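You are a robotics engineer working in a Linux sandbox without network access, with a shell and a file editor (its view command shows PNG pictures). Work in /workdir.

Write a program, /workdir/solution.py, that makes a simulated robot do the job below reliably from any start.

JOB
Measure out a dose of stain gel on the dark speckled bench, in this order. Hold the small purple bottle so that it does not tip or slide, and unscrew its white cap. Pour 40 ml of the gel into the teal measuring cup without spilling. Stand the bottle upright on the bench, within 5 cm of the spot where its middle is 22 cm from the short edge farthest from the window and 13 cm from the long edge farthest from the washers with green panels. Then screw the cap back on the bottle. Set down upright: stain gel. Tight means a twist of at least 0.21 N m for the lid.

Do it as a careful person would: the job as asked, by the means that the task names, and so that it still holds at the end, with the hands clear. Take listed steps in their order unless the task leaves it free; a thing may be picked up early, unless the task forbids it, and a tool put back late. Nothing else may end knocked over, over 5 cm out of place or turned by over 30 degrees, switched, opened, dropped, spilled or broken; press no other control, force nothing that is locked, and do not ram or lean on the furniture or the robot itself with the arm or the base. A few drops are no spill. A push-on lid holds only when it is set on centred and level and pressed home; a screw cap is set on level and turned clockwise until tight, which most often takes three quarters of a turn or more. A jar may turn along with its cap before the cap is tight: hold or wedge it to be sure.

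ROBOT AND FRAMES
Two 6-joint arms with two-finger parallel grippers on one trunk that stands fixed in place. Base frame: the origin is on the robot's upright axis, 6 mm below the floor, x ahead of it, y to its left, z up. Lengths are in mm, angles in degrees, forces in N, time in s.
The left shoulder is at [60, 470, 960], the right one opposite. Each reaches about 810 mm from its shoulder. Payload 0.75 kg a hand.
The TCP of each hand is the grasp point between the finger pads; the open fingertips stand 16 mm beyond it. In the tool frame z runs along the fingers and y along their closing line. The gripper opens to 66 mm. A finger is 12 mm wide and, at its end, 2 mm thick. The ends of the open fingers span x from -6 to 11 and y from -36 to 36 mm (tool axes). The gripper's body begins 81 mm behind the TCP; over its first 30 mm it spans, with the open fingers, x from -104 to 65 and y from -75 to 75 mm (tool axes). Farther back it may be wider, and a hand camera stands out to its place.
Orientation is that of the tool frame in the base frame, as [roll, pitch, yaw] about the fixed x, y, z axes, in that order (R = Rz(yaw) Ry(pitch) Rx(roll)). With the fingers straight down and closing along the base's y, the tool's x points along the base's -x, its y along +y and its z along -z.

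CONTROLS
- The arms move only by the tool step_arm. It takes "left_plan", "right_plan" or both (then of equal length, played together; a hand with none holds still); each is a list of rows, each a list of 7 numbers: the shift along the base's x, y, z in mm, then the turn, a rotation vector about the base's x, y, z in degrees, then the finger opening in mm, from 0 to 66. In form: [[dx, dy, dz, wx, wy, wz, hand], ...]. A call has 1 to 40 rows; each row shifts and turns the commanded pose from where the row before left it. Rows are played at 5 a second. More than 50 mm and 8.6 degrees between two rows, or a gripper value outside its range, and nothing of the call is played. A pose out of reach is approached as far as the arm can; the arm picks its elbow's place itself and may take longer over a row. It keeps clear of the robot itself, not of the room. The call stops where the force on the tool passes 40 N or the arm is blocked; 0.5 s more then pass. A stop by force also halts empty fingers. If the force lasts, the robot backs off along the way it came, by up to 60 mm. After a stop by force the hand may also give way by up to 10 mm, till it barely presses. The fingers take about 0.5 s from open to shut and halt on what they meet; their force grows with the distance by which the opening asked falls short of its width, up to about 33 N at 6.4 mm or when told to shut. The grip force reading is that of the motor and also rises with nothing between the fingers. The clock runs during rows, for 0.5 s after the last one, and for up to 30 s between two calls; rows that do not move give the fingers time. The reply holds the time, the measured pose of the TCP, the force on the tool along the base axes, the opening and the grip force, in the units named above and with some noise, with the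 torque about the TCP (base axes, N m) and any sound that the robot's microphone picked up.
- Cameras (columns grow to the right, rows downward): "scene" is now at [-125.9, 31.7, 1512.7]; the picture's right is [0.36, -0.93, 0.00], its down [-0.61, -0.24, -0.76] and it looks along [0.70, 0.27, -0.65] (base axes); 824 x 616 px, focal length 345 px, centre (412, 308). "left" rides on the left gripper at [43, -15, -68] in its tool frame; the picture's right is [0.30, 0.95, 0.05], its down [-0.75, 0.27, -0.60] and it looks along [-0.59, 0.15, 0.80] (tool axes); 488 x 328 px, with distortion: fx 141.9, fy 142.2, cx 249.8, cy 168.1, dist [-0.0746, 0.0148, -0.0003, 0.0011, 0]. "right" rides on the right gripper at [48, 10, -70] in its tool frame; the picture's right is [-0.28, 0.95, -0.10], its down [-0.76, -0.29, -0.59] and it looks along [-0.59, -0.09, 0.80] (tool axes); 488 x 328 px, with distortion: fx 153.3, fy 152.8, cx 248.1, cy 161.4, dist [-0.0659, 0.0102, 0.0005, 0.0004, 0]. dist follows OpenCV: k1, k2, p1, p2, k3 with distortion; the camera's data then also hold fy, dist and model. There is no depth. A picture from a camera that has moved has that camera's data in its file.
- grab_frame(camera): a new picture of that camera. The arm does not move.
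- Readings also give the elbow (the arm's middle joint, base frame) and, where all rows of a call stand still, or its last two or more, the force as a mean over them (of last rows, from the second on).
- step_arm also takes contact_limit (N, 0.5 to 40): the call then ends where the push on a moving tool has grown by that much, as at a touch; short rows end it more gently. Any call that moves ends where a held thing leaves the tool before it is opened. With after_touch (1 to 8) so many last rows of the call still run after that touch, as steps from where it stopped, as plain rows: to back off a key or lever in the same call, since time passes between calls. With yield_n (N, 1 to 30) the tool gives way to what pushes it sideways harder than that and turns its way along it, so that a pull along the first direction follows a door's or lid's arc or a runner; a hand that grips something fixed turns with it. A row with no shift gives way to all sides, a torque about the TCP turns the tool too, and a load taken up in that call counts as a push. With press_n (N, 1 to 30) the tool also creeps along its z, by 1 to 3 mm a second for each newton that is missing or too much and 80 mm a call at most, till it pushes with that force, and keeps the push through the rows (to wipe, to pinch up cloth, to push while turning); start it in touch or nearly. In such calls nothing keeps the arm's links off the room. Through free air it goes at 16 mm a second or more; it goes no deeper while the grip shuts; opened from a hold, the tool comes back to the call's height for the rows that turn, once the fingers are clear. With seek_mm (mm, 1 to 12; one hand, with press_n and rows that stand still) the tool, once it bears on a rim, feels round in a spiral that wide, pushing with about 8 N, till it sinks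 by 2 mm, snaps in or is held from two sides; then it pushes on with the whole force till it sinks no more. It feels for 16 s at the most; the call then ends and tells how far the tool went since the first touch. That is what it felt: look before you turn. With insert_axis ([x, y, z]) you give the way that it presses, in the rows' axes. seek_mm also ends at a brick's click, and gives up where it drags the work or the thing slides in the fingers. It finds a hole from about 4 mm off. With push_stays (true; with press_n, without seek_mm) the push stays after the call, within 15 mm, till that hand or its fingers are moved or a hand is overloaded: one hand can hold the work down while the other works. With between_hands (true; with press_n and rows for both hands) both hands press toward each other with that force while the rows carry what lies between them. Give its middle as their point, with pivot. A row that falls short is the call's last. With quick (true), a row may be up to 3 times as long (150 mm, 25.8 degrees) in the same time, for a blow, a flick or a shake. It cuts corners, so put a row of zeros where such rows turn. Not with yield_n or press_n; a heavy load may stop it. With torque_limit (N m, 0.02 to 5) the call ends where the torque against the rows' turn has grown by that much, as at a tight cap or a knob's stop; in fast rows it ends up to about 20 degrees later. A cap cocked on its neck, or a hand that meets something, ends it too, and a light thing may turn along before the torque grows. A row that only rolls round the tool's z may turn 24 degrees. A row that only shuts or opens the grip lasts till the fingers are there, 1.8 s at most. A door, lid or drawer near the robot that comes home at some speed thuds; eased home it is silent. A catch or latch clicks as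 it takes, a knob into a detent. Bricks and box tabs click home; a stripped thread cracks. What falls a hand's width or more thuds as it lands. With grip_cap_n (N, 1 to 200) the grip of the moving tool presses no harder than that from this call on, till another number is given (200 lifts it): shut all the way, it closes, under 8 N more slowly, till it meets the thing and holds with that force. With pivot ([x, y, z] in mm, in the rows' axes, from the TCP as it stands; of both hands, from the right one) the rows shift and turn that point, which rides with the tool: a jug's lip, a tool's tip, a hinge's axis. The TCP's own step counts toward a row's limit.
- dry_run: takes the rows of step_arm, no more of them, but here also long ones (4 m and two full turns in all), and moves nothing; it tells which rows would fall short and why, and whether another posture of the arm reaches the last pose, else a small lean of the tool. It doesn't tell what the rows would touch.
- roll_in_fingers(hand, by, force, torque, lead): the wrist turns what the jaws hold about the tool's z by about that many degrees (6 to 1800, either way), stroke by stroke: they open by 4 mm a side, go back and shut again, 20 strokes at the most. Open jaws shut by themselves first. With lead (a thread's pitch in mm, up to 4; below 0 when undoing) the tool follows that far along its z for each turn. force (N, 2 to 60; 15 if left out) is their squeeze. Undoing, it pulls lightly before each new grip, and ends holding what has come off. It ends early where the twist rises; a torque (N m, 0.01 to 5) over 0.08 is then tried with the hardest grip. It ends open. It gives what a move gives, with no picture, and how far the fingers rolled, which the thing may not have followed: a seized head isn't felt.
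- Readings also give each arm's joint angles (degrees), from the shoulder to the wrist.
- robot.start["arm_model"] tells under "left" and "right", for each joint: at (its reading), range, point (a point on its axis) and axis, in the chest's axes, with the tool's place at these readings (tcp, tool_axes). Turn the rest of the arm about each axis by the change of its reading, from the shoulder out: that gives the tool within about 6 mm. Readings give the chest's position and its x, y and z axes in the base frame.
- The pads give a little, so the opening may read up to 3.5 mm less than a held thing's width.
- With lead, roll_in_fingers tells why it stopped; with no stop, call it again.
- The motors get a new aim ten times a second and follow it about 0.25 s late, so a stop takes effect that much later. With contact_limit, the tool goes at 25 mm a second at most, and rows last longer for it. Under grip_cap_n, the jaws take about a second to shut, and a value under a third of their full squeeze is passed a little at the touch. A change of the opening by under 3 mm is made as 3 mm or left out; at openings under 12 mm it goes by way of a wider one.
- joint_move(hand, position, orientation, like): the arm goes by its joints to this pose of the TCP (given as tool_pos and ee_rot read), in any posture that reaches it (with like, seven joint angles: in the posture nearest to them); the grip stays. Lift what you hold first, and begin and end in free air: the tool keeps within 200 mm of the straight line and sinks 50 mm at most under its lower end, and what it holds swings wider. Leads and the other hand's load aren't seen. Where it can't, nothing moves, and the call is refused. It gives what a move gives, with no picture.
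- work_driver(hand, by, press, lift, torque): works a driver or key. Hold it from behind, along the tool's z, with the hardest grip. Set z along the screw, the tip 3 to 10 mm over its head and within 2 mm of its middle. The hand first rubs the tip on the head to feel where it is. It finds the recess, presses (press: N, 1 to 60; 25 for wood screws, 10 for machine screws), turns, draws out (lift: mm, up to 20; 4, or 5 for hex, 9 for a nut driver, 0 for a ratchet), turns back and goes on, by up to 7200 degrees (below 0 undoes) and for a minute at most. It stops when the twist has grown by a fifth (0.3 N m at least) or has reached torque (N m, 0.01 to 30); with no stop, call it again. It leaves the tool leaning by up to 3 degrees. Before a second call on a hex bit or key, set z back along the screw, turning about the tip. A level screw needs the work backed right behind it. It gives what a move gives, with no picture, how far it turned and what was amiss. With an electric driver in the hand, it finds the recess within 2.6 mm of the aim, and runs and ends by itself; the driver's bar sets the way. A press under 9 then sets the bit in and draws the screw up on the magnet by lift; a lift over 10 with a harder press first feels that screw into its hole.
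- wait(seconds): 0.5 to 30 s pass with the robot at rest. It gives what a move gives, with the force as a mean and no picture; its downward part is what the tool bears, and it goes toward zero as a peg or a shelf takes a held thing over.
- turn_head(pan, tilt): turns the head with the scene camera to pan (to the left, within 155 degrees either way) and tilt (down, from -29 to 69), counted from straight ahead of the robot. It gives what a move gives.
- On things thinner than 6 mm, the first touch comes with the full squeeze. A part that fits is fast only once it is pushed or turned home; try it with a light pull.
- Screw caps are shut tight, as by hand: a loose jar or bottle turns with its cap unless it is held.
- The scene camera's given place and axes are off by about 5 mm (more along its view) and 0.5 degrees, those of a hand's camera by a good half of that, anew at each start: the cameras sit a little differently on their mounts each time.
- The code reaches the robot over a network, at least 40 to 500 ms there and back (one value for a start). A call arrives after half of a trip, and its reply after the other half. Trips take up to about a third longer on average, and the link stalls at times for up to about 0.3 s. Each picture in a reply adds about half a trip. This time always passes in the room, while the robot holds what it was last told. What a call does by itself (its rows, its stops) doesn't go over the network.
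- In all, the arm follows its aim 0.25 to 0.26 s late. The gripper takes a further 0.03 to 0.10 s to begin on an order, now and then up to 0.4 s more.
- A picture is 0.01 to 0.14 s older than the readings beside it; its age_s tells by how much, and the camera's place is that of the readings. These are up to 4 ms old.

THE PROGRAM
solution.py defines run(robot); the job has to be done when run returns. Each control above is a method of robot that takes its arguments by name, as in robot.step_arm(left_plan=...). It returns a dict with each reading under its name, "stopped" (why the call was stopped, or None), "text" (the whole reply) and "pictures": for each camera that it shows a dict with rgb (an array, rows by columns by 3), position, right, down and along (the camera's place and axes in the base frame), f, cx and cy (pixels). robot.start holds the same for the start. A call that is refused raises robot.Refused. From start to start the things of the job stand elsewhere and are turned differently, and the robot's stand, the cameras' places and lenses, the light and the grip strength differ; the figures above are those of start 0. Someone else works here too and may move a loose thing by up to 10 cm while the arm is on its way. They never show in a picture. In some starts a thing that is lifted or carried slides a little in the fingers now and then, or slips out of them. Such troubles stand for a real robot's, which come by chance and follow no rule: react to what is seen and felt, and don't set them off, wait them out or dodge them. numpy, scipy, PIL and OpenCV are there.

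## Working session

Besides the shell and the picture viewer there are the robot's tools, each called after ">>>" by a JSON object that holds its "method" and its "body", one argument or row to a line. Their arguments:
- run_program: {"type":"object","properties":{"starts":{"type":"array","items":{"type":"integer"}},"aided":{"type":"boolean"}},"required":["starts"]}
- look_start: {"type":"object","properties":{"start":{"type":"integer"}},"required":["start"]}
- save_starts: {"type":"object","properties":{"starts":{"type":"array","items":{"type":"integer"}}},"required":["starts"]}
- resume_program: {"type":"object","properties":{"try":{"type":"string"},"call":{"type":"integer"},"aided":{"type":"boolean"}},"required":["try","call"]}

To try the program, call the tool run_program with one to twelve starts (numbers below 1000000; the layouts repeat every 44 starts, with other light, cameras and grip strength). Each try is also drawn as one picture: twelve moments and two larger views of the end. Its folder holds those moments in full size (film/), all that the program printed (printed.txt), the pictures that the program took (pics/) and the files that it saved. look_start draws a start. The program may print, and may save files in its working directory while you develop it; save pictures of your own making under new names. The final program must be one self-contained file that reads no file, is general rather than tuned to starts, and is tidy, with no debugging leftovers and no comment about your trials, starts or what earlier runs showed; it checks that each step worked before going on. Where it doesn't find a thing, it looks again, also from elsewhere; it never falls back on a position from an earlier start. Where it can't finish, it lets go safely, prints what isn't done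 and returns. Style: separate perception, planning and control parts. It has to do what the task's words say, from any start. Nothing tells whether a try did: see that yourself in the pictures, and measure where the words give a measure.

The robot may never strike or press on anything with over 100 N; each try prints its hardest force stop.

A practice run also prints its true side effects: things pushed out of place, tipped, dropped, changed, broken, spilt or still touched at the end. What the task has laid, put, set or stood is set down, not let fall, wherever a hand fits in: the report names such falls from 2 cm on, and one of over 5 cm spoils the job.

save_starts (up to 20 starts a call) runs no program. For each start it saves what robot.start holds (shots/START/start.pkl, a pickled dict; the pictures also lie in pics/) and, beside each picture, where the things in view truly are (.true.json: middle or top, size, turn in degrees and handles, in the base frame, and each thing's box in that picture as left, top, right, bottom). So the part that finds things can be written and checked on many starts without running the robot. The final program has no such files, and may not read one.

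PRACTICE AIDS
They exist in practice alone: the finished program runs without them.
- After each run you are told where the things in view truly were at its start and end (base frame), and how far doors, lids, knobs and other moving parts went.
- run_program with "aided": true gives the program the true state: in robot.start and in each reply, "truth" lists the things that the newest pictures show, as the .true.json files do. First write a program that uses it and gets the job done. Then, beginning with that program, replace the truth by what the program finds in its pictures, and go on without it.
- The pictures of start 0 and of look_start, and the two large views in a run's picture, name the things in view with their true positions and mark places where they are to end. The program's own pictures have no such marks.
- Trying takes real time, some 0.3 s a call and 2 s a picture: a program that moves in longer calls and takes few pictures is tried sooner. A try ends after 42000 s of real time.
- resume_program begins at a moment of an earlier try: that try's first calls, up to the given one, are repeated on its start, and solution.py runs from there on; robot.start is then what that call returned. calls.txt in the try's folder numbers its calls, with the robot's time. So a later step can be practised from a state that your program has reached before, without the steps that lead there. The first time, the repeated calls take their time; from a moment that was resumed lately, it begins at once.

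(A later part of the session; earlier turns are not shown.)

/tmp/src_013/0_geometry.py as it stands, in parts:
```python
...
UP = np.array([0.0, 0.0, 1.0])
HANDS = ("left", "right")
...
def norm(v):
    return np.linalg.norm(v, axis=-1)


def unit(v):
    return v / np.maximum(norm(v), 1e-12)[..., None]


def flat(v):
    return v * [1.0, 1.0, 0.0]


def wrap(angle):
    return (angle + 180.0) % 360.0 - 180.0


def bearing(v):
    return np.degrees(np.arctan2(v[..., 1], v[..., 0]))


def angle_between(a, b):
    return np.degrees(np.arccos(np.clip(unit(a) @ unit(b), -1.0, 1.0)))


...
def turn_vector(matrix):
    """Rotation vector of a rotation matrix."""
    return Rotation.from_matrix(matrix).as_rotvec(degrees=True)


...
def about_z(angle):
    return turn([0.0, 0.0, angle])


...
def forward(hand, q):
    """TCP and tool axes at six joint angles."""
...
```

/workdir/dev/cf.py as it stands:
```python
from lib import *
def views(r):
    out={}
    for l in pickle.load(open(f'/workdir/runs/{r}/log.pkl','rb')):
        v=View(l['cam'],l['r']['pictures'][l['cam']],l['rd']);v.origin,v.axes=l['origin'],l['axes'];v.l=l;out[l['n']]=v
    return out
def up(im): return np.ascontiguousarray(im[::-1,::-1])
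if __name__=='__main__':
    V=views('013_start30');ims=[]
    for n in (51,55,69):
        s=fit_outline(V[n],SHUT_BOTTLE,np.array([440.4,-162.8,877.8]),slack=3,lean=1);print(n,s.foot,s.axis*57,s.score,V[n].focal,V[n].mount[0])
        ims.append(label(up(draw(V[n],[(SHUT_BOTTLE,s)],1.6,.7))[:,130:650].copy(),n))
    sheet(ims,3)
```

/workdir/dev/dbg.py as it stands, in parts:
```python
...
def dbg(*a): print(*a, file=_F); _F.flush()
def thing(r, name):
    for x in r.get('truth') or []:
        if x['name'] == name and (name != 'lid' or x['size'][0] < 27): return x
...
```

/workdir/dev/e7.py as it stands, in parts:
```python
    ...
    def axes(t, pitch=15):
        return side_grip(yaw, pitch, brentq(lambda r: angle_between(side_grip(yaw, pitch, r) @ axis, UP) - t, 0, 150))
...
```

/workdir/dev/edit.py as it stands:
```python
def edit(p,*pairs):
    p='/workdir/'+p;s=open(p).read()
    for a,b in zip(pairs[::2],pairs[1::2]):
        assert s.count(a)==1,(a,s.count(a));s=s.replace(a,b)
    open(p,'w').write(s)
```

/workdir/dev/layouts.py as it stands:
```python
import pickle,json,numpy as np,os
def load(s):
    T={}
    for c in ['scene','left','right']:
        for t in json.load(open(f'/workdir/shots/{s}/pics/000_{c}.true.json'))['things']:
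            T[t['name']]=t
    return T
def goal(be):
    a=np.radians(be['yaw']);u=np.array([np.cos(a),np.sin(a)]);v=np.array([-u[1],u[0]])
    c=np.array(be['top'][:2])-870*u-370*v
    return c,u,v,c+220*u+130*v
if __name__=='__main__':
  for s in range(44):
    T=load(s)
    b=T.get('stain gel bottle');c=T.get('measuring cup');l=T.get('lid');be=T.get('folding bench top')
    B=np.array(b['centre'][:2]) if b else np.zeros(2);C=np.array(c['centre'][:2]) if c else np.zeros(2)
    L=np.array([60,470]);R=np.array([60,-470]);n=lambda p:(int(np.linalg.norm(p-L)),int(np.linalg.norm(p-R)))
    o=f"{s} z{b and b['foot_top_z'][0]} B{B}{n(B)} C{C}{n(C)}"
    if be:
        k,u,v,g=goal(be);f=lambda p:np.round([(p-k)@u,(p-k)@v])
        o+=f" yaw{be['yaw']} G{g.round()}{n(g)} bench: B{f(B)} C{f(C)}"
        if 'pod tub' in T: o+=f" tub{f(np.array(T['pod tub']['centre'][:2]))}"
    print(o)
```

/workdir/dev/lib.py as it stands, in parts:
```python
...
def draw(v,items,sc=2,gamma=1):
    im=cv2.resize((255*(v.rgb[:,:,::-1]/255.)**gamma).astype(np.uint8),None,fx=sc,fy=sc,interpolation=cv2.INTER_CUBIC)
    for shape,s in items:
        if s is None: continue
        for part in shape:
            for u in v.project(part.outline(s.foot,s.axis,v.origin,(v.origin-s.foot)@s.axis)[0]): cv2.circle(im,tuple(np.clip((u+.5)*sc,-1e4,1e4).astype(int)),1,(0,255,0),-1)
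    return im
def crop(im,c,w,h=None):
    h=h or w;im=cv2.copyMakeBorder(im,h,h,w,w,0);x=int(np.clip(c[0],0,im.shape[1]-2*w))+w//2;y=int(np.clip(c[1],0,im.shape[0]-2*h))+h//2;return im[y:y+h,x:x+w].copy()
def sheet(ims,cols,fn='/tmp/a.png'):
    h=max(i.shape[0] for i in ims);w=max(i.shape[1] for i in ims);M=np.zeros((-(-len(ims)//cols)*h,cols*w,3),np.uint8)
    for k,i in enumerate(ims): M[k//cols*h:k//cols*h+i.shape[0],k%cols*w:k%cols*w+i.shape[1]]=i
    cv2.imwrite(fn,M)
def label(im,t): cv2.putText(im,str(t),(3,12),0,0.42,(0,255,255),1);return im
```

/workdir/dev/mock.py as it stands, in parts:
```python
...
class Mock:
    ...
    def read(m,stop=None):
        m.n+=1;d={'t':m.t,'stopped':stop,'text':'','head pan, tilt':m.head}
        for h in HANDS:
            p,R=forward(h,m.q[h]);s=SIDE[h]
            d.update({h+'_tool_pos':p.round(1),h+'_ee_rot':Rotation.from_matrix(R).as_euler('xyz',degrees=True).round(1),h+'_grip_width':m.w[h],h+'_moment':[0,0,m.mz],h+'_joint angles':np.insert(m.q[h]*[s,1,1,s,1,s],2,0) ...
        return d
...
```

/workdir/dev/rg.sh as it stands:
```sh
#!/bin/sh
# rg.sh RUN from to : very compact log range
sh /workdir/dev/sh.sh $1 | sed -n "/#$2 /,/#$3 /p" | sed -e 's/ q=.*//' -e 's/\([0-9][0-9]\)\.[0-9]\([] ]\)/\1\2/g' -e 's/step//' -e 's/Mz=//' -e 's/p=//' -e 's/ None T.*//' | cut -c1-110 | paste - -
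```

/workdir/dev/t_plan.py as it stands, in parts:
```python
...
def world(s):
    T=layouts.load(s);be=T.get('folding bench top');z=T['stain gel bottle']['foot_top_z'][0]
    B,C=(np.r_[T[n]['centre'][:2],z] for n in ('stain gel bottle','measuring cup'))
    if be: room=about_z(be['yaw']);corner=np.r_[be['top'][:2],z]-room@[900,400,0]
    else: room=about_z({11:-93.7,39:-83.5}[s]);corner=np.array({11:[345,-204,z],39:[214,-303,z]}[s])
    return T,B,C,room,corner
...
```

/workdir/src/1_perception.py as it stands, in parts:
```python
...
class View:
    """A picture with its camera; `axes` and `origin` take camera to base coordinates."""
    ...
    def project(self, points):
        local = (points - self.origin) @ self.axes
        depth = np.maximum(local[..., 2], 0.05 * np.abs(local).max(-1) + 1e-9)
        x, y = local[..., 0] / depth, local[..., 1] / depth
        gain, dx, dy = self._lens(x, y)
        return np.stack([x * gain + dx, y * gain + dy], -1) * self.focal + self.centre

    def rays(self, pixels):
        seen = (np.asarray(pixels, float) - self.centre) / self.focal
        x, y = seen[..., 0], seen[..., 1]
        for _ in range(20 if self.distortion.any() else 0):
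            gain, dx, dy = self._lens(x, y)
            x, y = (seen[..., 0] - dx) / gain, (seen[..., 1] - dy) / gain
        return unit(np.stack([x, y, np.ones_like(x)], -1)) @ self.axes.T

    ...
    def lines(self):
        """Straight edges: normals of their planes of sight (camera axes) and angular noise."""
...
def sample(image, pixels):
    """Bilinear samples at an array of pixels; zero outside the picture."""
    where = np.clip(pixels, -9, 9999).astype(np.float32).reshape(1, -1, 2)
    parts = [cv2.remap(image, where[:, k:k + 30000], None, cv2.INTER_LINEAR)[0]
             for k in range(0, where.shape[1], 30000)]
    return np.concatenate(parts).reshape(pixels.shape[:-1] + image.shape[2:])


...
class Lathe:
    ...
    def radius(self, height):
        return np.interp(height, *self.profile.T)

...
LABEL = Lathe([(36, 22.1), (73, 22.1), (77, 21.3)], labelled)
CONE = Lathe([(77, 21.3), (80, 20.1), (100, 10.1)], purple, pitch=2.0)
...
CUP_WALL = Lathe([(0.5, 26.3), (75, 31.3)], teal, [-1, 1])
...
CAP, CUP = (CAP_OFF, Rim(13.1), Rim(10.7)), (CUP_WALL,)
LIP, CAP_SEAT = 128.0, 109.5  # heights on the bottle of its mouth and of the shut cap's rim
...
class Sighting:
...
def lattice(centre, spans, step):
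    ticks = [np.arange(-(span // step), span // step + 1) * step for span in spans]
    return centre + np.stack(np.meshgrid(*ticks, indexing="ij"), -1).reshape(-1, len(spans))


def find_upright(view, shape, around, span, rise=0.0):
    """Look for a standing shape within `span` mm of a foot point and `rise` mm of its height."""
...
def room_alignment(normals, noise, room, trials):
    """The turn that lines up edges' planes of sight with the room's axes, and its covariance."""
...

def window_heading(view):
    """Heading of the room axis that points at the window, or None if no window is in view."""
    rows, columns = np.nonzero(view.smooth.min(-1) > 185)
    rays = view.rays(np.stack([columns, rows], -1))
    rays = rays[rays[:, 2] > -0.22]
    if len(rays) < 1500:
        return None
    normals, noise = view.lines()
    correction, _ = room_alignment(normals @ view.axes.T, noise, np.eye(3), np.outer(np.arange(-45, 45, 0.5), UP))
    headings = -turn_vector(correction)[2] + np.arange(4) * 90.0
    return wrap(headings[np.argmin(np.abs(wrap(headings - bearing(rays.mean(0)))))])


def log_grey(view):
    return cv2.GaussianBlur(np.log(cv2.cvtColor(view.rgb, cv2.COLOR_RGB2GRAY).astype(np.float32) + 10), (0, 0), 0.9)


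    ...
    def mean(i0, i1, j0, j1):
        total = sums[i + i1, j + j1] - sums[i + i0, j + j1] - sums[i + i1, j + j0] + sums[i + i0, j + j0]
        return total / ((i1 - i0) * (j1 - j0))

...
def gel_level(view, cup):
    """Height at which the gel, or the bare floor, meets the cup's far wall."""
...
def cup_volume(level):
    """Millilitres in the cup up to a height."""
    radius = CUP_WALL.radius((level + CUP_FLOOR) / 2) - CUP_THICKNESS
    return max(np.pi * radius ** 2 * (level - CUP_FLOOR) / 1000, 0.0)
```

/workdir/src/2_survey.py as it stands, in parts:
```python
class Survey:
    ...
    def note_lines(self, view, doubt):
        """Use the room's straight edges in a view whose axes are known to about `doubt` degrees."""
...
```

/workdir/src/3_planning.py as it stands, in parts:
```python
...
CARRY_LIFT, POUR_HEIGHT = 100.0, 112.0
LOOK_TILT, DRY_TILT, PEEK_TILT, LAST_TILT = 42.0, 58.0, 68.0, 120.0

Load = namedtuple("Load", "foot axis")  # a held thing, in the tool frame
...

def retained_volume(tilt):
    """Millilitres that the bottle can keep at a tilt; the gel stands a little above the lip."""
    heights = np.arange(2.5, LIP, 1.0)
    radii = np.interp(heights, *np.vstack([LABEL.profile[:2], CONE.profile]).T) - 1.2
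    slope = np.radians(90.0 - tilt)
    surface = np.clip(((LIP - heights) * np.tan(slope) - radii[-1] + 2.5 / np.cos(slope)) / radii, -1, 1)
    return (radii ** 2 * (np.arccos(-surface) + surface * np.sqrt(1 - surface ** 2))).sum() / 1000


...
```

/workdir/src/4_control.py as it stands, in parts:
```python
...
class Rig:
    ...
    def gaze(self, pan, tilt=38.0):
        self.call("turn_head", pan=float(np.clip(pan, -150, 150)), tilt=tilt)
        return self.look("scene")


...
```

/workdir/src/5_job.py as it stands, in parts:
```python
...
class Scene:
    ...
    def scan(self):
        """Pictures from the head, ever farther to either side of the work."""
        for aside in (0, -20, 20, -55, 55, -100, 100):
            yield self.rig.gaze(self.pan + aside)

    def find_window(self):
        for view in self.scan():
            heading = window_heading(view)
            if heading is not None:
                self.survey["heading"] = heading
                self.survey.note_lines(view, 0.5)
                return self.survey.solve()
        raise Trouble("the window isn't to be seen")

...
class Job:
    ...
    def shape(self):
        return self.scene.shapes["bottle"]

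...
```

```bash
cd /workdir && cat > dev/t_pour.py <<'E'
from cf import *
for run in sys.argv[1:]:
    M=pickle.load(open(f'/workdir/runs/{run}/mov.pkl','rb'));V=views(run)
    print('==',run)
    ev=[]
    for m in M:
        if m['load'] is None or norm(m['load'][0])<40: continue
        tcp,ax=forward(m['h'],m['q']+m['off']);t=angle_between(ax@m['load'][1],UP)
        t2=angle_between(forward(m['h'],m['aim']+m['off'])[1]@m['load'][1],UP)
        if t>75: ev.append((m['n'],f"#{m['n']} rows{m['rows']} t={m['r']['t']} tilt {t:.1f} aim {t2:.1f} ret {retained_volume(t):.1f} q={m['q'].round()} hd={bearing(ax[:,2]):.0f} p={angle_between(ax[:,2],UP)-90:.0f} la={m['load'][1]*57}"))
    for n,v in V.items():
        b=thing(v.l['r'],'stain gel bottle')
        for h in HANDS:
            L=v.l['loads'][h]
            if b and L is not None and norm(L[0])>40 and b['tilt']>50 and v.name==h:
                ev.append((n,f"     #{n} true-est {b['tilt']-angle_between(v.l['poses'][h][1]@L[1],UP):.1f}"))
    print(''.join(e[1]+'\n' if 'rows' in e[1] else e[1] for e in sorted(ev)))
E
cd dev && python t_pour.py 014_start0 014_start13 014_start39 014_start2; grep -i -h -m3 "ml" ../runs/014_start13/*.txt | cut -c1-300 | head
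```

```text
== 014_start0
     #118 true-est -0.6#121 rows22 t=211.3 tilt 80.3 aim 79.4 ret 87.5 q=[ 41.  46.  67. -34. -25. 113.] hd=54 p=3 la=[-56.2   0.   -9.3]
     #125 true-est -0.1     #127 true-est -0.4#130 rows20 t=235.2 tilt 86.9 aim 86.4 ret 52.8 q=[ 41.  46.  67. -35. -25. 121.] hd=54 p=3 la=[-56.2   0.   -9.3]
     #134 true-est -0.6     #136 true-est -0.6#139 rows22 t=259.7 tilt 94.0 aim 93.7 ret 17.4 q=[ 40.  46.  67. -36. -25. 129.] hd=54 p=3 la=[-56.3   0.   -8.6]
     #143 true-est -0.5     #145 true-est -0.5#148 rows22 t=285.4 tilt 98.6 aim 98.4 ret 3.7 q=[ 41.  45.  68. -34. -25. 131.] hd=54 p=3 la=[-56.3   0.   -8.7]
     #152 true-est -0.9
== 014_start13
     #156 true-est 0.0#159 rows22 t=240.0 tilt 79.6 aim 79.3 ret 91.1 q=[ 48.  21. 119.  35. -53.  56.] hd=21 p=3 la=[-56.2  -0.   -9.4]
     #163 true-est -0.1     #165 true-est 0.4#168 rows20 t=253.9 tilt 85.5 aim 85.6 ret 60.4 q=[ 48.  20. 118.  34. -52.  61.] hd=21 p=3 la=[-56.2  -0.   -9.4]
     #172 true-est -0.2     #174 true-est 0.4#177 rows21 t=267.9 tilt 90.4 aim 90.4 ret 34.0 q=[ 48.  20. 118.  35. -53.  66.] hd=21 p=2 la=[-56.2  -0.   -9.4]
     #181 true-est -0.4     #183 true-est 0.5#186 rows19 t=282.1 tilt 93.0 aim 92.9 ret 21.7 q=[ 48.  20. 119.  34. -53.  69.] hd=21 p=2 la=[-56.2  -0.   -9.4]
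     #190 true-est -0.1     #192 true-est 0.4#195 rows18 t=295.9 tilt 93.5 aim 93.3 ret 19.5 q=[ 48.  20. 118.  35. -52.  69.] hd=21 p=2 la=[-56.2  -0.   -9.4]
     #199 true-est -0.3
== 014_start39
     #116 true-est -0.4#119 rows22 t=200.7 tilt 79.7 aim 79.6 ret 90.5 q=[ -9.   2. 140.  43. -51.  54.] hd=-42 p=9 la=[-56.2   0.   -9.3]
     #123 true-est 0.1     #125 true-est -0.1#128 rows20 t=214.6 tilt 85.9 aim 86.0 ret 57.8 q=[ -9.   2. 140.  42. -52.  61.] hd=-42 p=9 la=[-56.2   0.   -9.3]
     #132 true-est -0.0     #134 true-est 0.3#137 rows19 t=228.7 tilt 89.5 aim 89.4 ret 38.7 q=[ -9.   6. 141.  38. -61.  69.] hd=-43 p=3 la=[-56.2   0.   -9.3]
     #141 true-est -0.1     #143 true-est -0.1#146 rows18 t=243.2 tilt 90.4 aim 90.7 ret 34.2 q=[ -9.   6. 141.  38. -61.  70.] hd=-42 p=3 la=[-56.2   0.   -9.3]
     #150 true-est -0.1
== 014_start2
     #153 true-est 0.3#156 rows22 t=299.2 tilt 79.1 aim 79.4 ret 93.4 q=[ 48.  49.  62.  50. -25.  31.] hd=26 p=3 la=[-56.3  -0.   -8.9]
     #160 true-est -0.1     #162 true-est -0.2#165 rows20 t=317.3 tilt 85.3 aim 85.4 ret 61.4 q=[ 48.  50.  61.  50. -25.  37.] hd=26 p=3 la=[-56.3  -0.   -8.9]
     #169 true-est 0.4     #171 true-est 0.7#174 rows22 t=336.5 tilt 91.3 aim 91.0 ret 29.9 q=[ 48.  49.  61.  49. -25.  44.] hd=27 p=3 la=[-56.3  -0.   -8.9]
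     #178 true-est 0.2     #180 true-est -0.1#183 rows20 t=355.6 tilt 93.9 aim 94.0 ret 17.7 q=[ 48.  49.  61.  49. -25.  47.] hd=27 p=3 la=[-56.3  -0.   -8.9]
     #187 true-est 0.1     #189 true-est -0.1#192 rows18 t=374.2 tilt 94.2 aim 94.1 ret 16.4 q=[ 48.  49.  61.  49. -25.  47.] hd=27 p=2 la=[-56.3  -0.   -8.9]
     #196 true-est -0.4
Not done: pouring 40 ml (the cup holds 46 ml).
The cup holds about 46 ml.
```

```bash
cd /workdir/dev && python t_pour.py 014_start23 014_start41 | sed -e 's/ q=.*//' -e 's/  */ /g'; cat > t_lev.py <<'E'
from cf import *
import re
ims=[]
for run in sys.argv[1:]:
    V=views(run);L=open(f'/workdir/runs/{run}/dbg.txt').read().split('\n');n=None;row=[]
    for l in L:
        m=re.match(r'\s+#(\d+) look',l)
        if m: n=int(m[1])
        if l.startswith('> see_cup S'): foot=np.array(re.findall(r'-?[\d.]+',l)[:3],float)
        if l.startswith('> gel_level'):
            v=V[n];s=find_upright(v,CUP,foot,24,9);lv=gel_level(v,s);t=thing(v.l['r'],'measuring cup')
            print(run,n,'err',s.foot-[*t['centre'][:2],t['foot_top_z'][0]],s.axis[:2]*57,f'{s.score:.2f} lev {lv:.1f} ml {cup_volume(lv):.1f} eye {norm(flat(v.origin-s.foot)):.0f} {(v.origin-s.foot)[2]:.0f}')
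            im=draw(v,[],3);far=unit(flat(s.foot-v.origin))
            for a in (-45,-36,36,45):
                u=v.project(s.foot+lv*UP+about_z(a)@far*(CUP_WALL.radius(lv)-1.5));cv2.circle(im,tuple(((u+.5)*3).astype(int)),1,(0,255,255),-1)
            row.append(label(crop(im,v.project(s.foot+45*UP)*3,230),f'{run[9:]}#{n} {lv:.1f}'))
    ims+=row[-4:]
sheet(ims,4)
E
python t_lev.py 014_start13 014_start23 014_start41
```

```text
== 014_start23
 #177 true-est 0.8#180 rows22 t=291.7 tilt 79.2 aim 79.3 ret 92.8
 #184 true-est 0.7 #186 true-est 0.3#189 rows20 t=306.8 tilt 85.5 aim 85.6 ret 60.2
 #193 true-est -0.2 #195 true-est -0.3#198 rows21 t=322.3 tilt 90.6 aim 90.6 ret 33.0
 #202 true-est 0.6 #204 true-est 0.4#207 rows21 t=338.2 tilt 94.7 aim 94.6 ret 14.2
 #211 true-est 0.8
== 014_start41
 #247 true-est -0.7#250 rows22 t=394.7 tilt 79.1 aim 79.5 ret 93.6
 #254 true-est -1.0 #256 true-est -1.1#259 rows20 t=411.7 tilt 84.2 aim 85.2 ret 67.5
 #263 true-est -0.8 #265 true-est -1.2#268 rows20 t=429.0 tilt 88.5 aim 88.8 ret 43.8
 #272 true-est -0.4 #274 true-est -0.7#277 rows19 t=445.7 tilt 90.6 aim 90.9 ret 33.1
 #281 true-est -0.2 #283 true-est -0.4#286 rows17 t=462.6 tilt 90.3 aim 91.1 ret 34.6
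 #290 true-est -0.2
014_start13 163 err [-9.  -4.1  3.6] [-0.5  0.5] 0.37 lev 3.0 ml 0.0 eye 99 191
014_start13 172 err [-9.  -4.8  3.7] [-0.1  0.6] 0.36 lev 6.4 ml 6.7 eye 115 221
014_start13 181 err [-9.1 -4.   3.9] [-0.6  0.3] 0.35 lev 16.2 ml 26.8 eye 98 195
014_start13 190 err [-9.  -4.2  3.6] [-0.4  0.6] 0.35 lev 21.4 ml 37.8 eye 99 195
014_start13 199 err [-9.2 -4.   3.4] [-0.6  0.5] 0.36 lev 25.0 ml 45.7 eye 98 195
014_start23 184 err [-3.9  0.8  3.4] [-0.1  1.2] 0.49 lev 3.0 ml 0.0 eye 105 190
014_start23 193 err [-3.8  0.7  2.8] [0.1 1.1] 0.51 lev 6.0 ml 5.9 eye 106 196
014_start23 202 err [-3.7  0.8  3. ] [0.  1.1] 0.49 lev 12.0 ml 18.1 eye 105 193
014_start23 211 err [-3.8  0.7  2.8] [0.1 0.9] 0.51 lev 21.8 ml 38.7 eye 105 192
014_start41 254 err [-0.7 -0.2  4. ] [0.7 0.7] 0.50 lev 3.0 ml 0.0 eye 104 193
014_start41 263 err [-1.2 -0.5  4.3] [0.8 0.7] 0.49 lev 8.6 ml 11.1 eye 104 191
014_start41 272 err [-1.  -0.3  4. ] [0.7 0.7] 0.48 lev 16.4 ml 27.2 eye 103 194
014_start41 281 err [-1.1 -0.1  4. ] [0.8 0.8] 0.47 lev 21.4 ml 37.8 eye 103 192
014_start41 290 err [-1.1 -0.3  3.9] [0.8 0.7] 0.48 lev 22.2 ml 39.6 eye 104 194
```

View /tmp/a.png

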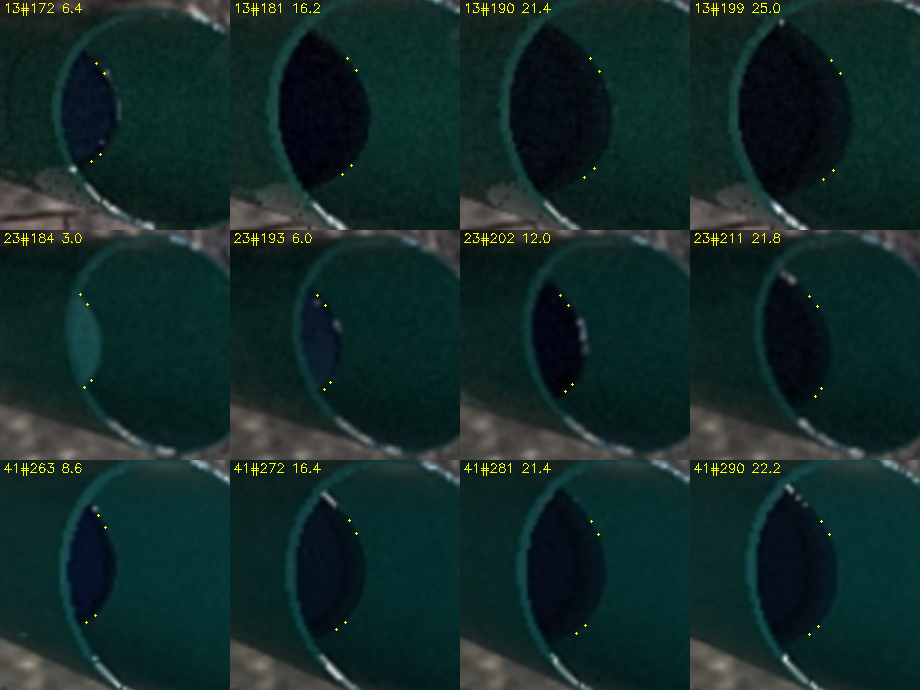

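```bash
cd /workdir/dev && ls ../runs | tr '\n' ' '; cat > t_flow.py <<'E'
from cf import *
import re
from scipy.optimize import least_squares
H=np.arange(2.5,LIP,1.0);RR=np.interp(H,*np.vstack([LABEL.profile[:2],CONE.profile]).T)-1.2
def vol(tilt,head):
    s=np.radians(90-tilt);u=np.clip(((LIP-H)*np.tan(s)-RR[-1]+np.asarray(head)[...,None]/np.cos(s))/RR,-1,1)
    return (RR**2*(np.arccos(-u)+u*np.sqrt(1-u*u))).sum(-1)/1000
HS=np.arange(0,25,.25);TS=np.arange(55,115,.25);TAB=np.array([vol(t,HS) for t in TS])
def data(run):
    M=pickle.load(open(f'/workdir/runs/{run}/mov.pkl','rb'));V=views(run);tips=[];errs=[]
    for i,m in enumerate(M):
        if m['load'] is None or norm(m['load'][0])<40: continue
        t=angle_between(forward(m['h'],m['q']+m['off'])[1]@m['load'][1],UP)
        if t>75 and m['rows']>10: tips.append((t,M[i+1]['r']['t']-m['r']['t']-0.2*M[i+1]['rows']))
    for n,v in V.items():
        b=thing(v.l['r'],'stain gel bottle');L=v.l['loads'].get(v.name)
        if b and L is not None and norm(L[0])>40 and b['tilt']>50: errs.append(b['tilt']-angle_between(v.l['poses'][v.name][1]@L[1],UP))
    lev=[cup_volume(float(x)) for x in re.findall(r'> gel_level ([\d.]+)',open(f'/workdir/runs/{run}/dbg.txt').read())]
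    return [(t+np.mean(errs),g) for t,g in tips],lev[-len(tips):]
if __name__=='__main__':
    D={}
    for r in sorted(glob.glob('/workdir/runs/01[3-9]_*'))+sorted(glob.glob('/workdir/runs/0[2-9][0-9]_*')):
        r=r.split('/')[-1]
        try: d=data(r)
        except Exception as e: continue
        if len(d[0])>1 and len(d[0])==len(d[1]): D[r]=d;print(r,' '.join(f'{t:.1f}/{g:.1f}:{l:.1f}' for (t,g),l in zip(*d)))
    pickle.dump(D,open('/tmp/flow.pkl','wb'))
E
python t_flow.py
```

```text
004_start0 005_start0 005_start1 006_start0 006_start1 007_start0 008_start0 008_start26 008_start6 009_start0 010_start0 011_start0 012_start0 013_start0 013_start10 013_start13 013_start30 013_start4 013_start41 014_start0 014_start11 014_start13 014_start16 014_start2 014_start23 014_start30 014_start39 014_start4 014_start41 014_start0 79.8/0.7:0.0 86.3/0.7:0.0 93.4/0.8:25.5 98.0/0.7:44.4
014_start13 79.7/0.6:0.0 85.5/0.6:6.7 90.5/0.6:26.8 93.1/0.6:37.8 93.6/0.6:45.7
014_start2 79.2/1.0:1.2 85.3/1.0:1.2 91.3/1.0:25.1 94.0/0.9:36.1 94.3/0.9:41.7
014_start23 79.6/0.8:0.0 85.9/0.7:5.9 91.0/0.7:18.1 95.1/0.8:38.7
014_start39 79.7/0.6:0.0 85.9/0.5:18.1 89.5/0.5:34.4 90.4/0.6:43.0
014_start4 80.0/0.9:0.0 86.6/0.6:0.0
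014_start41 78.4/0.7:0.0 83.5/0.8:11.1 87.9/0.7:27.2 89.9/0.9:37.8 89.6/0.7:39.6
```

```bash
cd /workdir/dev && cat > t_flow2.py <<'E'
from t_flow import *
D=pickle.load(open('/tmp/flow.pkl','rb'));D={k:v for k,v in D.items() if v[1][-1]>20}
def sim(V,tips,k,n,h0):
    last=58;out=[];V0=V
    for t,g in tips:
        fl=max(last,72)-2
        path=[*np.arange(68,fl,3.5),*np.arange(fl,t,1.0),*[t]*int(round(9+g/0.2)),*np.arange(t-2,68,-4.)]
        for a in path:
            x=(a-55)/.25;i=int(x);row=TAB[i]*(1-x+i)+TAB[i+1]*(x-i)
            for _ in range(2): V-=0.1*k*(max(np.interp(V,row,HS)-h0,0)/4)**n
        out.append(V0-V);last=max(last,t)
    return np.array(out)
N=len(D)
for n in (0.5,1,1.5,2,2.5,3):
    def res(x): return np.concatenate([sim(x[i],d[0],np.exp(x[N]),n,x[N+1])-d[1] for i,d in enumerate(D.values())]+[[x[N+1]*.5]])
    f=least_squares(res,[75.]*N+[1.,0.]);print(n,f.x,np.exp(f.x[N]).round(2),'rms',np.sqrt((f.fun**2).mean()).round(2));print('   ',f.fun)
E
python t_flow2.py
```

```text
0.5 [46.4 58.1 52.  50.6 73.  70.6  1.7  0. ] 5.41 rms 1.58
    [ 0.   0.9 -0.6 -0.2  0.   0.3 -2.5  1.6  0.6 -1.2  0.1 -3.   1.9  1.3  0.  -3.2  2.2  1.2  0.  -1.6 -0.4  1.5  0.  -2.7 -2.5  1.8  2.4  0. ]
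1 [46.4 59.8 52.4 50.7 74.4 72.7  1.6 -0.1] 5.14 rms 1.54
    [ 0.6  1.2  0.3 -0.4  0.6 -0.6 -2.   1.9  0.2 -0.6  0.4 -2.4  1.2  0.7  0.6 -3.7  1.7  0.7  0.6 -1.4  0.2  0.8  0.5 -3.4 -2.3  1.4  2.8 -0. ]
1.5 [46.8 61.2 53.6 51.4 75.8 74.4  1.4 -0.4] 4.1 rms 1.53
    [ 0.7  1.5  0.3 -0.6  0.7 -1.  -1.6  2.   0.1 -0.4  0.9 -2.1  1.   0.5  0.7 -3.7  1.3  0.3  0.7 -1.4  0.5  0.5  0.7 -3.7 -2.   1.3  2.8 -0.2]
2 [47.1 62.  54.3 51.8 76.7 75.4  1.1 -0.9] 2.9 rms 1.53
    [ 0.8  1.7  0.4 -0.7  0.8 -1.2 -1.4  2.  -0.1 -0.3  1.1 -1.9  1.   0.4  0.8 -3.7  1.1  0.1  0.8 -1.3  0.8  0.3  0.7 -3.9 -1.8  1.3  2.8 -0.5]
2.5 [47.5 62.7 55.  52.3 77.4 76.2  0.6 -1.5] 1.82 rms 1.54
    [ 0.8  1.8  0.4 -0.7  0.8 -1.4 -1.3  2.  -0.2 -0.3  1.2 -1.8  1.   0.3  0.8 -3.7  0.9  0.1  0.8 -1.3  0.9  0.2  0.8 -4.1 -1.7  1.3  2.7 -0.7]
3 [47.9 63.2 55.5 52.7 78.  76.7  0.  -2.1] 1.04 rms 1.55
    [ 0.8  1.9  0.3 -0.6  0.8 -1.5 -1.2  2.1 -0.2 -0.3  1.3 -1.7  0.9  0.3  0.8 -3.6  0.9  0.1  0.8 -1.3  1.   0.1  0.8 -4.2 -1.6  1.3  2.7 -1.1]
```

```bash
cd /workdir/dev && grep -l -i dump e*.py; python - <<'E'
from edit import edit
s=open('/workdir/src/3_planning.py').read()
i=s.index('def retained_volume')
s=s[:i]+'''def outflow(content, tilt):
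    """Millilitres that one tip to a tilt lets out: the gel flows the faster the higher it stands over the lip."""
    heights, heads = np.arange(2.5, LIP, 1.0), np.arange(0.0, 60.0, 0.5)
    radii = np.interp(heights, *np.vstack([LABEL.profile[:2], CONE.profile]).T) - 1.2
    slope = np.radians(90.0 - tilt)
    surface = np.clip(((LIP - heights) * np.tan(slope) - radii[-1] + heads[:, None] / np.cos(slope)) / radii, -1, 1)
    volumes = (radii ** 2 * (np.arccos(-surface) + surface * np.sqrt(1 - surface ** 2))).sum(1) / 1000
    left = content
    for _ in range(20):
        left = left - FLOW * np.interp(left, volumes, heads) / 20
    return content - left


def content_after(tilt, amount):
    """The most gel that can be left in the bottle after a tip to a tilt has let this amount out."""
    contents = np.arange(amount, amount + FULL_BOTTLE, 0.25)
    return contents[outflow(contents, tilt) <= amount + 0.1].max() - amount


def plan_tilt(content, missing):
    """The tilt for the next portion; the more is missing, the more of it is left for later portions."""
    portion = missing - 0.5 - max(0.35 * (missing - 4), 0.0)
    tilts = np.arange(DRY_TILT, LAST_TILT + 0.1, 0.25)
    return tilts[[outflow(content, tilt) <= portion for tilt in tilts]].max(initial=DRY_TILT)
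'''
s=s.replace('''LOOK_TILT, DRY_TILT, PEEK_TILT, LAST_TILT = 42.0, 58.0, 68.0, 120.0
''','''LOOK_TILT, DRY_TILT, PEEK_TILT, LAST_TILT = 42.0, 58.0, 68.0, 115.0
FULL_BOTTLE, FLOW = 120.0, 4.0  # ml; ml in one tip for each mm that the gel stands over the lip
''')
open('/workdir/src/3_planning.py','w').write(s)
E
cat > t_flow3.py <<'E'
import lib
from lib import *
D=pickle.load(open('/tmp/flow.pkl','rb'));D={k:v for k,v in D.items() if v[1][-1]>20}
for F in (3,3.5,4,4.5,5):
    lib.FLOW=F;out=[];E=[]
    for r,(tips,lev) in D.items():
        a=np.diff([0]+lev).clip(0)
        for k in range(1,len(a)):
            if a[k-1]>2: p=outflow(content_after(tips[k-1][0],a[k-1]),tips[k][0]);out.append(f'{p:.0f}/{a[k]:.0f}');E.append(a[k]-p)
    print(F,np.mean(E).round(1),np.std(E).round(1),*out)
print([outflow(120.,t).round(1) for t in (58,64,68,72,76,80)],plan_tilt(120,40))
E
python t_flow3.py
```

```text
e1.py
e2.py
e8.py
3 -1.8 3.3 23/19 17/20 16/11 6/8 18/11 5/6 17/12 16/21 19/16 10/9 18/16 14/11 4/2
3.5 -1.6 3.2 22/19 18/20 16/11 5/8 18/11 4/6 18/12 17/21 19/16 10/9 18/16 13/11 3/2
4 -1.4 3.2 20/19 19/20 15/11 5/8 17/11 4/6 19/12 17/21 19/16 9/9 19/16 13/11 3/2
4.5 -1.1 3.4 19/19 20/20 15/11 4/8 16/11 3/6 20/12 17/21 19/16 8/9 20/16 13/11 2/2
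5 -0.9 3.6 17/19 21/20 14/11 4/8 15/11 3/6 21/12 17/21 19/16 8/9 20/16 12/11 2/2
[np.float64(0.0), np.float64(0.2), np.float64(4.1), np.float64(10.0), np.float64(18.4), np.float64(30.4)] 78.75
```

```bash
cd /workdir/dev && cat e8.py | head -50; python - <<'E'
from cf import *
V=views('014_start16');print([(n,v.name) for n,v in V.items()])
ims=[label(cv2.resize(v.rgb[:,:,::-1],None,fx=.4,fy=.4,interpolation=cv2.INTER_AREA),n) for n,v in V.items()][:3]
sheet(ims,3)
for n,v in V.items(): print(n,np.percentile(v.smooth.min(-1),[50,90,97,99,99.7,100]),v.rgb.reshape(-1,3).max(0))
E
```

```text
def far_test(job):
    rig, scene = job.rig, job.scene
    for arm in rig.arms.values(): arm.unfold()
    scene.explore(); A = rig.arms['right']; scene.calibrate(A); P = scene.bottle
    A.jump(PARKED + [0, 0, -5, 0, 32, 0]); h = bearing(P - SHOULDER['right']); R = side_grip(h, 90); down = np.array([0, 0, 90, 0, 90, 0.])
    A.swing(inverse('right', P + 230 * UP, R, down)); A.go(P + 165 * UP, R, within=4)
    s = fit_outline(A.look(), SHUT_BOTTLE, P, slack=5); dbg('top', _fmt(s)); P = s.foot if s.score > .3 else P
    A.go(P + 123 * UP, R, stride=8); dbg('at', _fmt(fit_outline(A.look(), SHUT_BOTTLE, P, slack=4)))
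    A.grip(0); A.look()
    def roll(a, n, **k):
        rig.call('step_arm', right_plan=[[0, 0, 0, 0, 0, 0, 0]] * 6 + [[0, 0, 0, 0, 0, a, 0]] * n, **k); A.look()
    for press in (10, 20, 30): roll(5, 8, press_n=press)
    for press in (10, 10, 10, 20): roll(-5, 8, press_n=press)
    roll(-5, 8, press_n=30, torque_limit=0.25)
    roll(-5, 8, press_n=30)
    rig.call('step_arm', right_plan=[[0, 0, 0, 0, 0, 0, 60]] * 3 + [[0, 0, 15, 0, 0, 0, 60]] * 5); A.look()

def dump_cup(job):
    A = job.holder; C = job.scene.cup; h = bearing(C - SHOULDER[A.hand]) - 14 * SIDE[A.hand]; R = side_grip(h, 16); f = unit(flat(R[:, 2]))
    if norm(np.cross(f, job.hold.foot - C)) < 95 and f @ (job.hold.foot - C) < 20:
        job.grasp_bottle(A, job.hold); job.lift_bottle(A)
        spots = [job.scene.corner + job.scene.survey.room @ [u, v, 0] for u in (50, 100) for v in (50, 150, 250)]
        job.stand_bottle(A, cheapest(plan_grasp(A.hand, p, job.scene.posts)._replace(cost=plan_grasp(A.hand, p, job.scene.posts).cost - norm(np.cross(f, p - C)) / 100) for p in spots)); job.withdraw(A)
    job.come_near(A, (C + 66 * UP - 65 * f, R)); s = find_upright(A.look(), CUP, C, 15, 6); C = s.foot
    A.go(C + 58 * UP - 40 * f, R); A.go(C + 56 * UP, R, stride=6); A.grip(0, grip_cap_n=200); A.take_stock(); A.shift(70 * UP, stride=10)
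    A.play([A.aim + SIDE[A.hand] * r * np.eye(6)[5] for r in list(range(7, 141, 7)) + [140] * 12]); A.look()

def run(robot):
    job = Job(robot)
    if job.scene.pan < -35: return far_test(job)
    job.take_bottle(); job.unscrew()
    try: job.pour()
    except Trouble as t: print(t)
    job.stand_at_goal()
    try: job.screw_on()
    except Trouble as t: print(t)
    job.turner.look(); job.holder.look()
    job.let_go(); job.rig.look('scene')
    dump_cup(job)
[(7, 'scene'), (9, 'scene'), (11, 'scene'), (13, 'scene'), (15, 'scene'), (17, 'scene'), (19, 'scene')]
7 [ 51.5 124.7 160.2 168.1 184.1 204.6] [213 233 255]
9 [ 49.2 132.8 163.4 169.9 186.5 205.5] [212 232 255]
11 [ 51.4 127.3 161.6 168.4 185.2 203. ] [220 230 253]
13 [ 54.3 132.3 158.7 167.9 173.3 203.8] [219 230 252]
15 [ 43.3  97.8 138.3 156.2 165.  194.9] [213 231 249]
17 [ 64.  130.4 157.8 164.1 169.4 196.3] [216 233 245]
19 [ 35.9  90.1 129.1 158.5 175.  204.6] [212 226 246]
```

View /tmp/a.png

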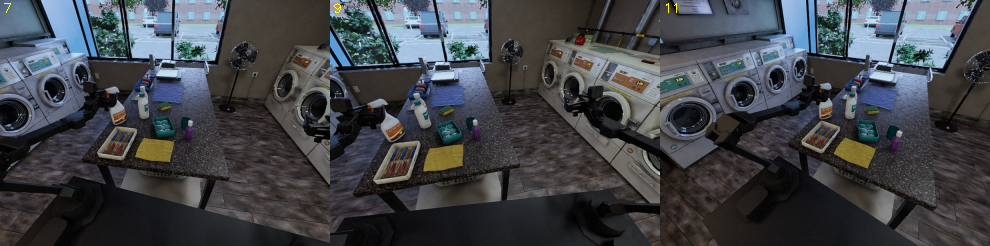

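```bash
cd /workdir/dev && sed -n 1,25p t_plan.py | cut -c1-220; python - <<'E'
from cf import *
import json
rows=[]
for s in range(44):
    r=pickle.load(open(f'/workdir/shots/{s}/start.pkl','rb'));v=View('scene',r['pictures']['scene'],r)
    h=window_heading(v)
    yy,xx=np.mgrid[0:v.rgb.shape[0]:2,0:v.rgb.shape[1]:2];rays=v.rays(np.stack([xx,yy],-1));c=v.smooth[::2,::2]
    up_=rays[...,2]>-0.22
    if h is None: print(s,'none');continue
    w=up_&(np.abs(wrap(bearing(rays)-h))<45);o=up_&(np.abs(wrap(bearing(rays)-h))>60)
    f=lambda m,k:(np.sort(k[m])[-400] if m.sum()>400 else 0)
    g=c.mean(-1);b=c[...,2]
    rows.append([s,h,r['head pan, tilt'][0],np.median(g),f(w,g),f(o,g),np.median(b),f(w,b),f(o,b),f(w,c.min(-1))])
rows=np.array(rows);print(rows.min(0),rows.max(0),sep='\n');print(np.sort(rows[:,4]/rows[:,3])[:5],np.sort(rows[:,5]/rows[:,3])[-5:],np.sort(rows[:,7]/rows[:,6])[:5],np.sort(rows[:,8]/rows[:,6])[-5:]);print(np.sort(wrap(rows[:,1]-rows[:,2])).round())
E
```

```text
from lib import *
import layouts
def world(s):
    T=layouts.load(s);be=T.get('folding bench top');z=T['stain gel bottle']['foot_top_z'][0]
    B,C=(np.r_[T[n]['centre'][:2],z] for n in ('stain gel bottle','measuring cup'))
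    if be: room=about_z(be['yaw']);corner=np.r_[be['top'][:2],z]-room@[900,400,0]
    else: room=about_z({11:-93.7,39:-83.5}[s]);corner=np.array({11:[345,-204,z],39:[214,-303,z]}[s])
    return T,B,C,room,corner
if __name__=='__main__':
  for s in map(int,sys.argv[1:]) if sys.argv[1:] else range(44):
    T,B,C,room,corner=world(s);st=pickle.load(open(f'/workdir/shots/{s}/start.pkl','rb'));t0=time.time()
    V={c:View(c,st['pictures'][c],st) for c in ('scene',)+HANDS}
    cl=find_clutter(V['scene'],corner,room,C);posts=np.vstack([posts_at(C,33,75),posts_at(cl,11,48)]);G=corner+room@GOAL
    o=[]
    for h in HANDS:
        p=plan_pour(h,USUAL_LOAD,C,posts)
        if p.cost>3: continue
        q=inverse(h,p.tcp,p.axes);k=plan_peek(h,V[h],USUAL_LOAD,C,posts,q,PEEK_TILT,0);g=plan_at_goal(plan_hold,h,G,posts);b=plan_hold(h,B,posts)
        gap=lambda g:min(abs(g.heading-g.low),abs(g.heading-g.high))
        o.append((2*p.cost+min(g.cost,3),f"{h[0]} x{V[h].mount[0][0]:.0f} pour {p.cost:.1f} peek {k.cost:.1f} goal {min(g.cost,99):.1f} d{norm(g.foot-G):.0f} sw{g.high-g.low:.0f} g{gap(g):.0f} start {min(b.cost,99):.1f}"
    print(s,min(o)[1] if o else None,flush=True)
15 none
16 none
20 none
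26 none
34 none
38 none
[  0.  -93.7 -52.7  56.8 194.8   0.   46.7 207.1   0.  187.9]
[ 43.    6.9  36.1  86.6 249.5 174.6  77.3 254.9 176.9 246.6]
[2.6 2.8 2.9 2.9 2.9] [2.3 2.3 2.3 2.3 2.4] [3.2 3.2 3.3 3.3 3.4] [2.6 2.7 2.7 2.7 2.8]
[-54. -51. -51. -49. -38. -33. -32. -31. -30. -30. -29. -26. -26. -25. -24. -23. -22. -22. -21. -20. -19. -17. -15. -15. -13. -13. -13. -12. -12. -11. -10.  -7.  -6.  -5.   9.  11.  12.  15.]
```

```bash
cd /workdir/dev && python - <<'E'
from edit import edit
edit('src/1_perception.py','''    rows, columns = np.nonzero(view.smooth.min(-1) > 185)
    rays = view.rays(np.stack([columns, rows], -1))
    rays = rays[rays[:, 2] > -0.22]
    if len(rays) < 1500:
        return None
''','''    brightness = view.smooth.max(-1)
    rows, columns = np.nonzero(brightness > 2.2 * np.median(brightness))
    rays = view.rays(np.stack([columns, rows], -1))[np.argsort(-brightness[rows, columns])]
    rays = rays[rays[:, 2] > -0.22][:2000]
    if len(rays) < 2000:
        return None
''','bearing(rays.mean(0))','bearing(np.median(rays, 0))')
E
cat > t_win.py <<'E'
from t_plan import *
for s in map(int,sys.argv[1:]) if sys.argv[1:] else range(44):
    r=pickle.load(open(f'/workdir/shots/{s}/start.pkl','rb'));v=View('scene',r['pictures']['scene'],r)
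    h=window_heading(v);true=bearing(world(s%44)[3][:,0])
    b=v.smooth.max(-1);rows,cols=np.nonzero(b>0);R=v.rays(np.stack([cols,rows],-1));k=R[:,2]>-.22;bb=b[rows,cols][k];o=np.argsort(-bb)[:2000]
    print(f"{s}:{'NONE' if h is None else round(wrap(h-true))}/{bb[o[-1]]/np.median(b):.1f}/{wrap(bearing(np.median(R[k][o],0))-true):.0f}/{(abs(wrap(bearing(R[k][o])-true))<45).mean():.2f}",end=' ')
E
python t_win.py
```

```text
0:1/2.9/14/0.95 1:0/3.0/21/0.99 2:0/3.4/15/1.00 3:0/2.8/11/0.97 4:0/3.2/16/1.00 5:0/2.9/14/0.93 6:90/3.3/48/0.30 7:0/3.0/18/1.00 8:0/3.5/3/1.00 9:0/2.9/16/0.98 10:0/2.9/-3/1.00 11:0/2.8/19/1.00 12:0/2.7/15/1.00 13:0/3.1/15/0.92 14:0/2.8/20/1.00 15:90/2.5/52/0.45 16:0/3.7/14/1.00 17:1/2.4/28/1.00 18:0/3.6/11/0.97 19:0/2.7/11/1.00 20:NONE/1.8/43/0.65 21:0/2.9/6/0.84 22:0/2.6/37/1.00 23:91/2.8/49/0.20 24:0/3.3/15/1.00 25:0/3.4/15/1.00 26:NONE/1.5/60/0.21 27:0/3.0/4/1.00 28:0/2.7/10/1.00 29:0/3.3/13/0.99 30:0/2.9/39/1.00 31:0/3.0/15/0.94 32:-1/2.6/17/0.93 33:0/3.5/7/0.81 34:NONE/1.7/47/0.29 35:0/3.7/6/1.00 36:0/3.1/14/0.97 37:0/2.8/39/0.95 38:NONE/1.7/63/0.32 39:0/3.1/14/1.00 40:-1/3.0/42/0.85 41:0/2.7/41/0.92 42:0/2.7/28/0.90 43:-1/3.4/6/1.00 
```

```bash
cd /workdir/dev && python - <<'E'
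from edit import edit
s=open('/workdir/src/1_perception.py').read()
i=s.index('def window_heading');j=s.index('def log_grey')
s=s[:i]+'''def window_heading(views):
    """Heading of the room axis that points at the window, the brightest thing above the furniture, or None."""
    pixels = lattice(views[0].centre, views[0].centre, 3.0)
    rays = np.vstack([view.rays(pixels) for view in views])
    brightness = np.hstack([sample(view.smooth, pixels).min(1) for view in views])
    brightest = np.argsort(brightness * (rays[:, 2] > -0.22))[-500:]
    if brightness[brightest[0]] < 2.5 * np.median(brightness):
        return None
    normals, noise = views[0].lines()
    correction, _ = room_alignment(normals @ views[0].axes.T, noise, np.eye(3), np.outer(np.arange(-45, 45, 0.5), UP))
    headings = -turn_vector(correction)[2] + np.arange(4) * 90.0
    return wrap(headings[np.argmin(np.abs(wrap(headings - bearing(np.median(rays[brightest], 0)))))])


'''+s[j:]
open('/workdir/src/1_perception.py','w').write(s)
edit('src/5_job.py','''        for view in self.scan():
            heading = window_heading(view)
            if heading is not None:
                self.survey["heading"] = heading
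                self.survey.note_lines(view, 0.5)
''','''        views = []
        for asides in ((0, -60, 60), (-130, 130)):
            views += [self.rig.gaze(self.pan + aside) for aside in asides]
            heading = window_heading(views)
            if heading is not None:
                self.survey["heading"] = heading
                self.survey.note_lines(views[0], 0.5)
''')
E
python - <<'E'
from cf import *
from t_plan import world
V=views('014_start16');print(window_heading([V[7],V[13],V[15]]),bearing(world(16)[3][:,0]))
E
cd /workdir; sh dev/rg.sh 014_start11 84 118
```

```text
5.80406558852124 6.000000000000001
 #84 2 l [447 18 1049] e=[0.8 -0.1 0.3] 0.21 w=24.0	 #85 14 l [443 15 1047] e=[-3.2 -2.8 -2.2] -0.3 w=24.0
> stroke 64.65 	 #86 1 l [443 15 1047] e=[0.1 -0 0 ] 0.11 w=24.0
 #87 2 l [443 15 1047] e=[0.1 -0 0 ] -0.03 w=46.0	 #88 13 l [446 17 1049] e=[-0.5 -0.9 0.1] 0.32 w=46.0
 #89 2 l [446 17 1049] e=[0.1 -0.3 0.2] 0.3 w=23.8	 #90 14 l [442 15 1048] e=[-3.6 -2.8 -1.4] -0.29 w=23.8
> stroke 64.76 	 #91 1 l [442 15 1048] e=[-0.1 0.2 0.1] 0.1 w=23.8
 #92 2 l [442 15 1048] e=[-0.1 0.2 0.1] -0.01 w=45.8	 #93 13 l [445 17 1048 ] e=[-0.8 -0.7 -1 ] 0.33 w=45.8
 #94 2 l [446 18 1047] e=[-0.3 -0 -1.3] -0.04 w=23.8	 #95 14 l [445 15 1050 ] e=[-1.2 -2.7 1.8] -0.24 w=23.8
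> stroke 65.06 	 #96 1 l [445 15 1049] e=[-0 -0 -0.1] 0.14 w=23.8
 #97 2 l [445 15 1050] e=[0.1 -0 0.1] 0.16 w=45.8	 #98 13 l [446 18 1047] e=[-0.2 -0.1 -1.3] 0.31 w=45.8
 #99 2 l [447 18 1047] e=[0.9 0.3 -1.3] 0.34 w=23.8	 #100 14 l [445 15 1050] e=[-0.8 -2.4 2.1] -0.28 w=23.8
> stroke 64.86 	 #101 1 l [445 15 1051] e=[-0.2 -0.5 1 ] 0.11 w=23.8
 #102 2 l [445 15 1051] e=[-0.1 -0.6 1.2] -0.01 w=45.8	 #103 13 l [446 17 1047] e=[-0.1 -0.4 -1.2] 0.31 w=45.8
 #104 2 l [448 19 1048] e=[2.3 1.1 -0.8] 0.09 w=28.6	 #105 14 l [448 18 1047] e=[2 0.2 -0.9] -0.56 w=20.6
> stroke 65.07 	 #106 2 l [449 18 1048 ] e=[1.1 -0.3 -5.8] 0.02 w=20.4
 #107 2 l [449 18 1048] e=[1.4 -0.5 -11] 0.05 w=20.4	 #108 2 l [450 17 1049 ] e=[1.6 -0.7 -16] 0.17 w=20.4
 #109 4 l [449 17 1049 ] e=[0.7 -1 1.2] -0.37 w=20.4	> cap_lifts False 
 #110 1 l [449 17 1049] e=[-0 0.4 0 ] -0.61 w=20.4	 #111 2 l [448 16 1050] e=[-0.8 -1.2 1.1] -0.12 w=46.2
 #112 14 l [443 15 1049] e=[-2.5 -2.9 0.4] 0.32 w=46.2	 #113 1 l [447 17 1049] e=[0.6 -0.9 0.7] -0.22 w=46.2
 #114 2 l [448 17 1050] e=[1.7 -0.7 1.9] 0.14 w=27.2	 #115 14 l [449 19 1051 ] e=[3.2 1.1 -0.4] -0.68 w=19.8
> stroke 65.26 	 #116 2 l [450 18 1051] e=[1.1 -0.9 -5.4] -0.09 w=19.6
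 #117 2 l [450 18 1052] e=[1.1 -0.9 -10] 0.15 w=19.2	 #118 2 l [451 18 1052] e=[1.4 -1.1 -16] 0.04 w=19.6
```

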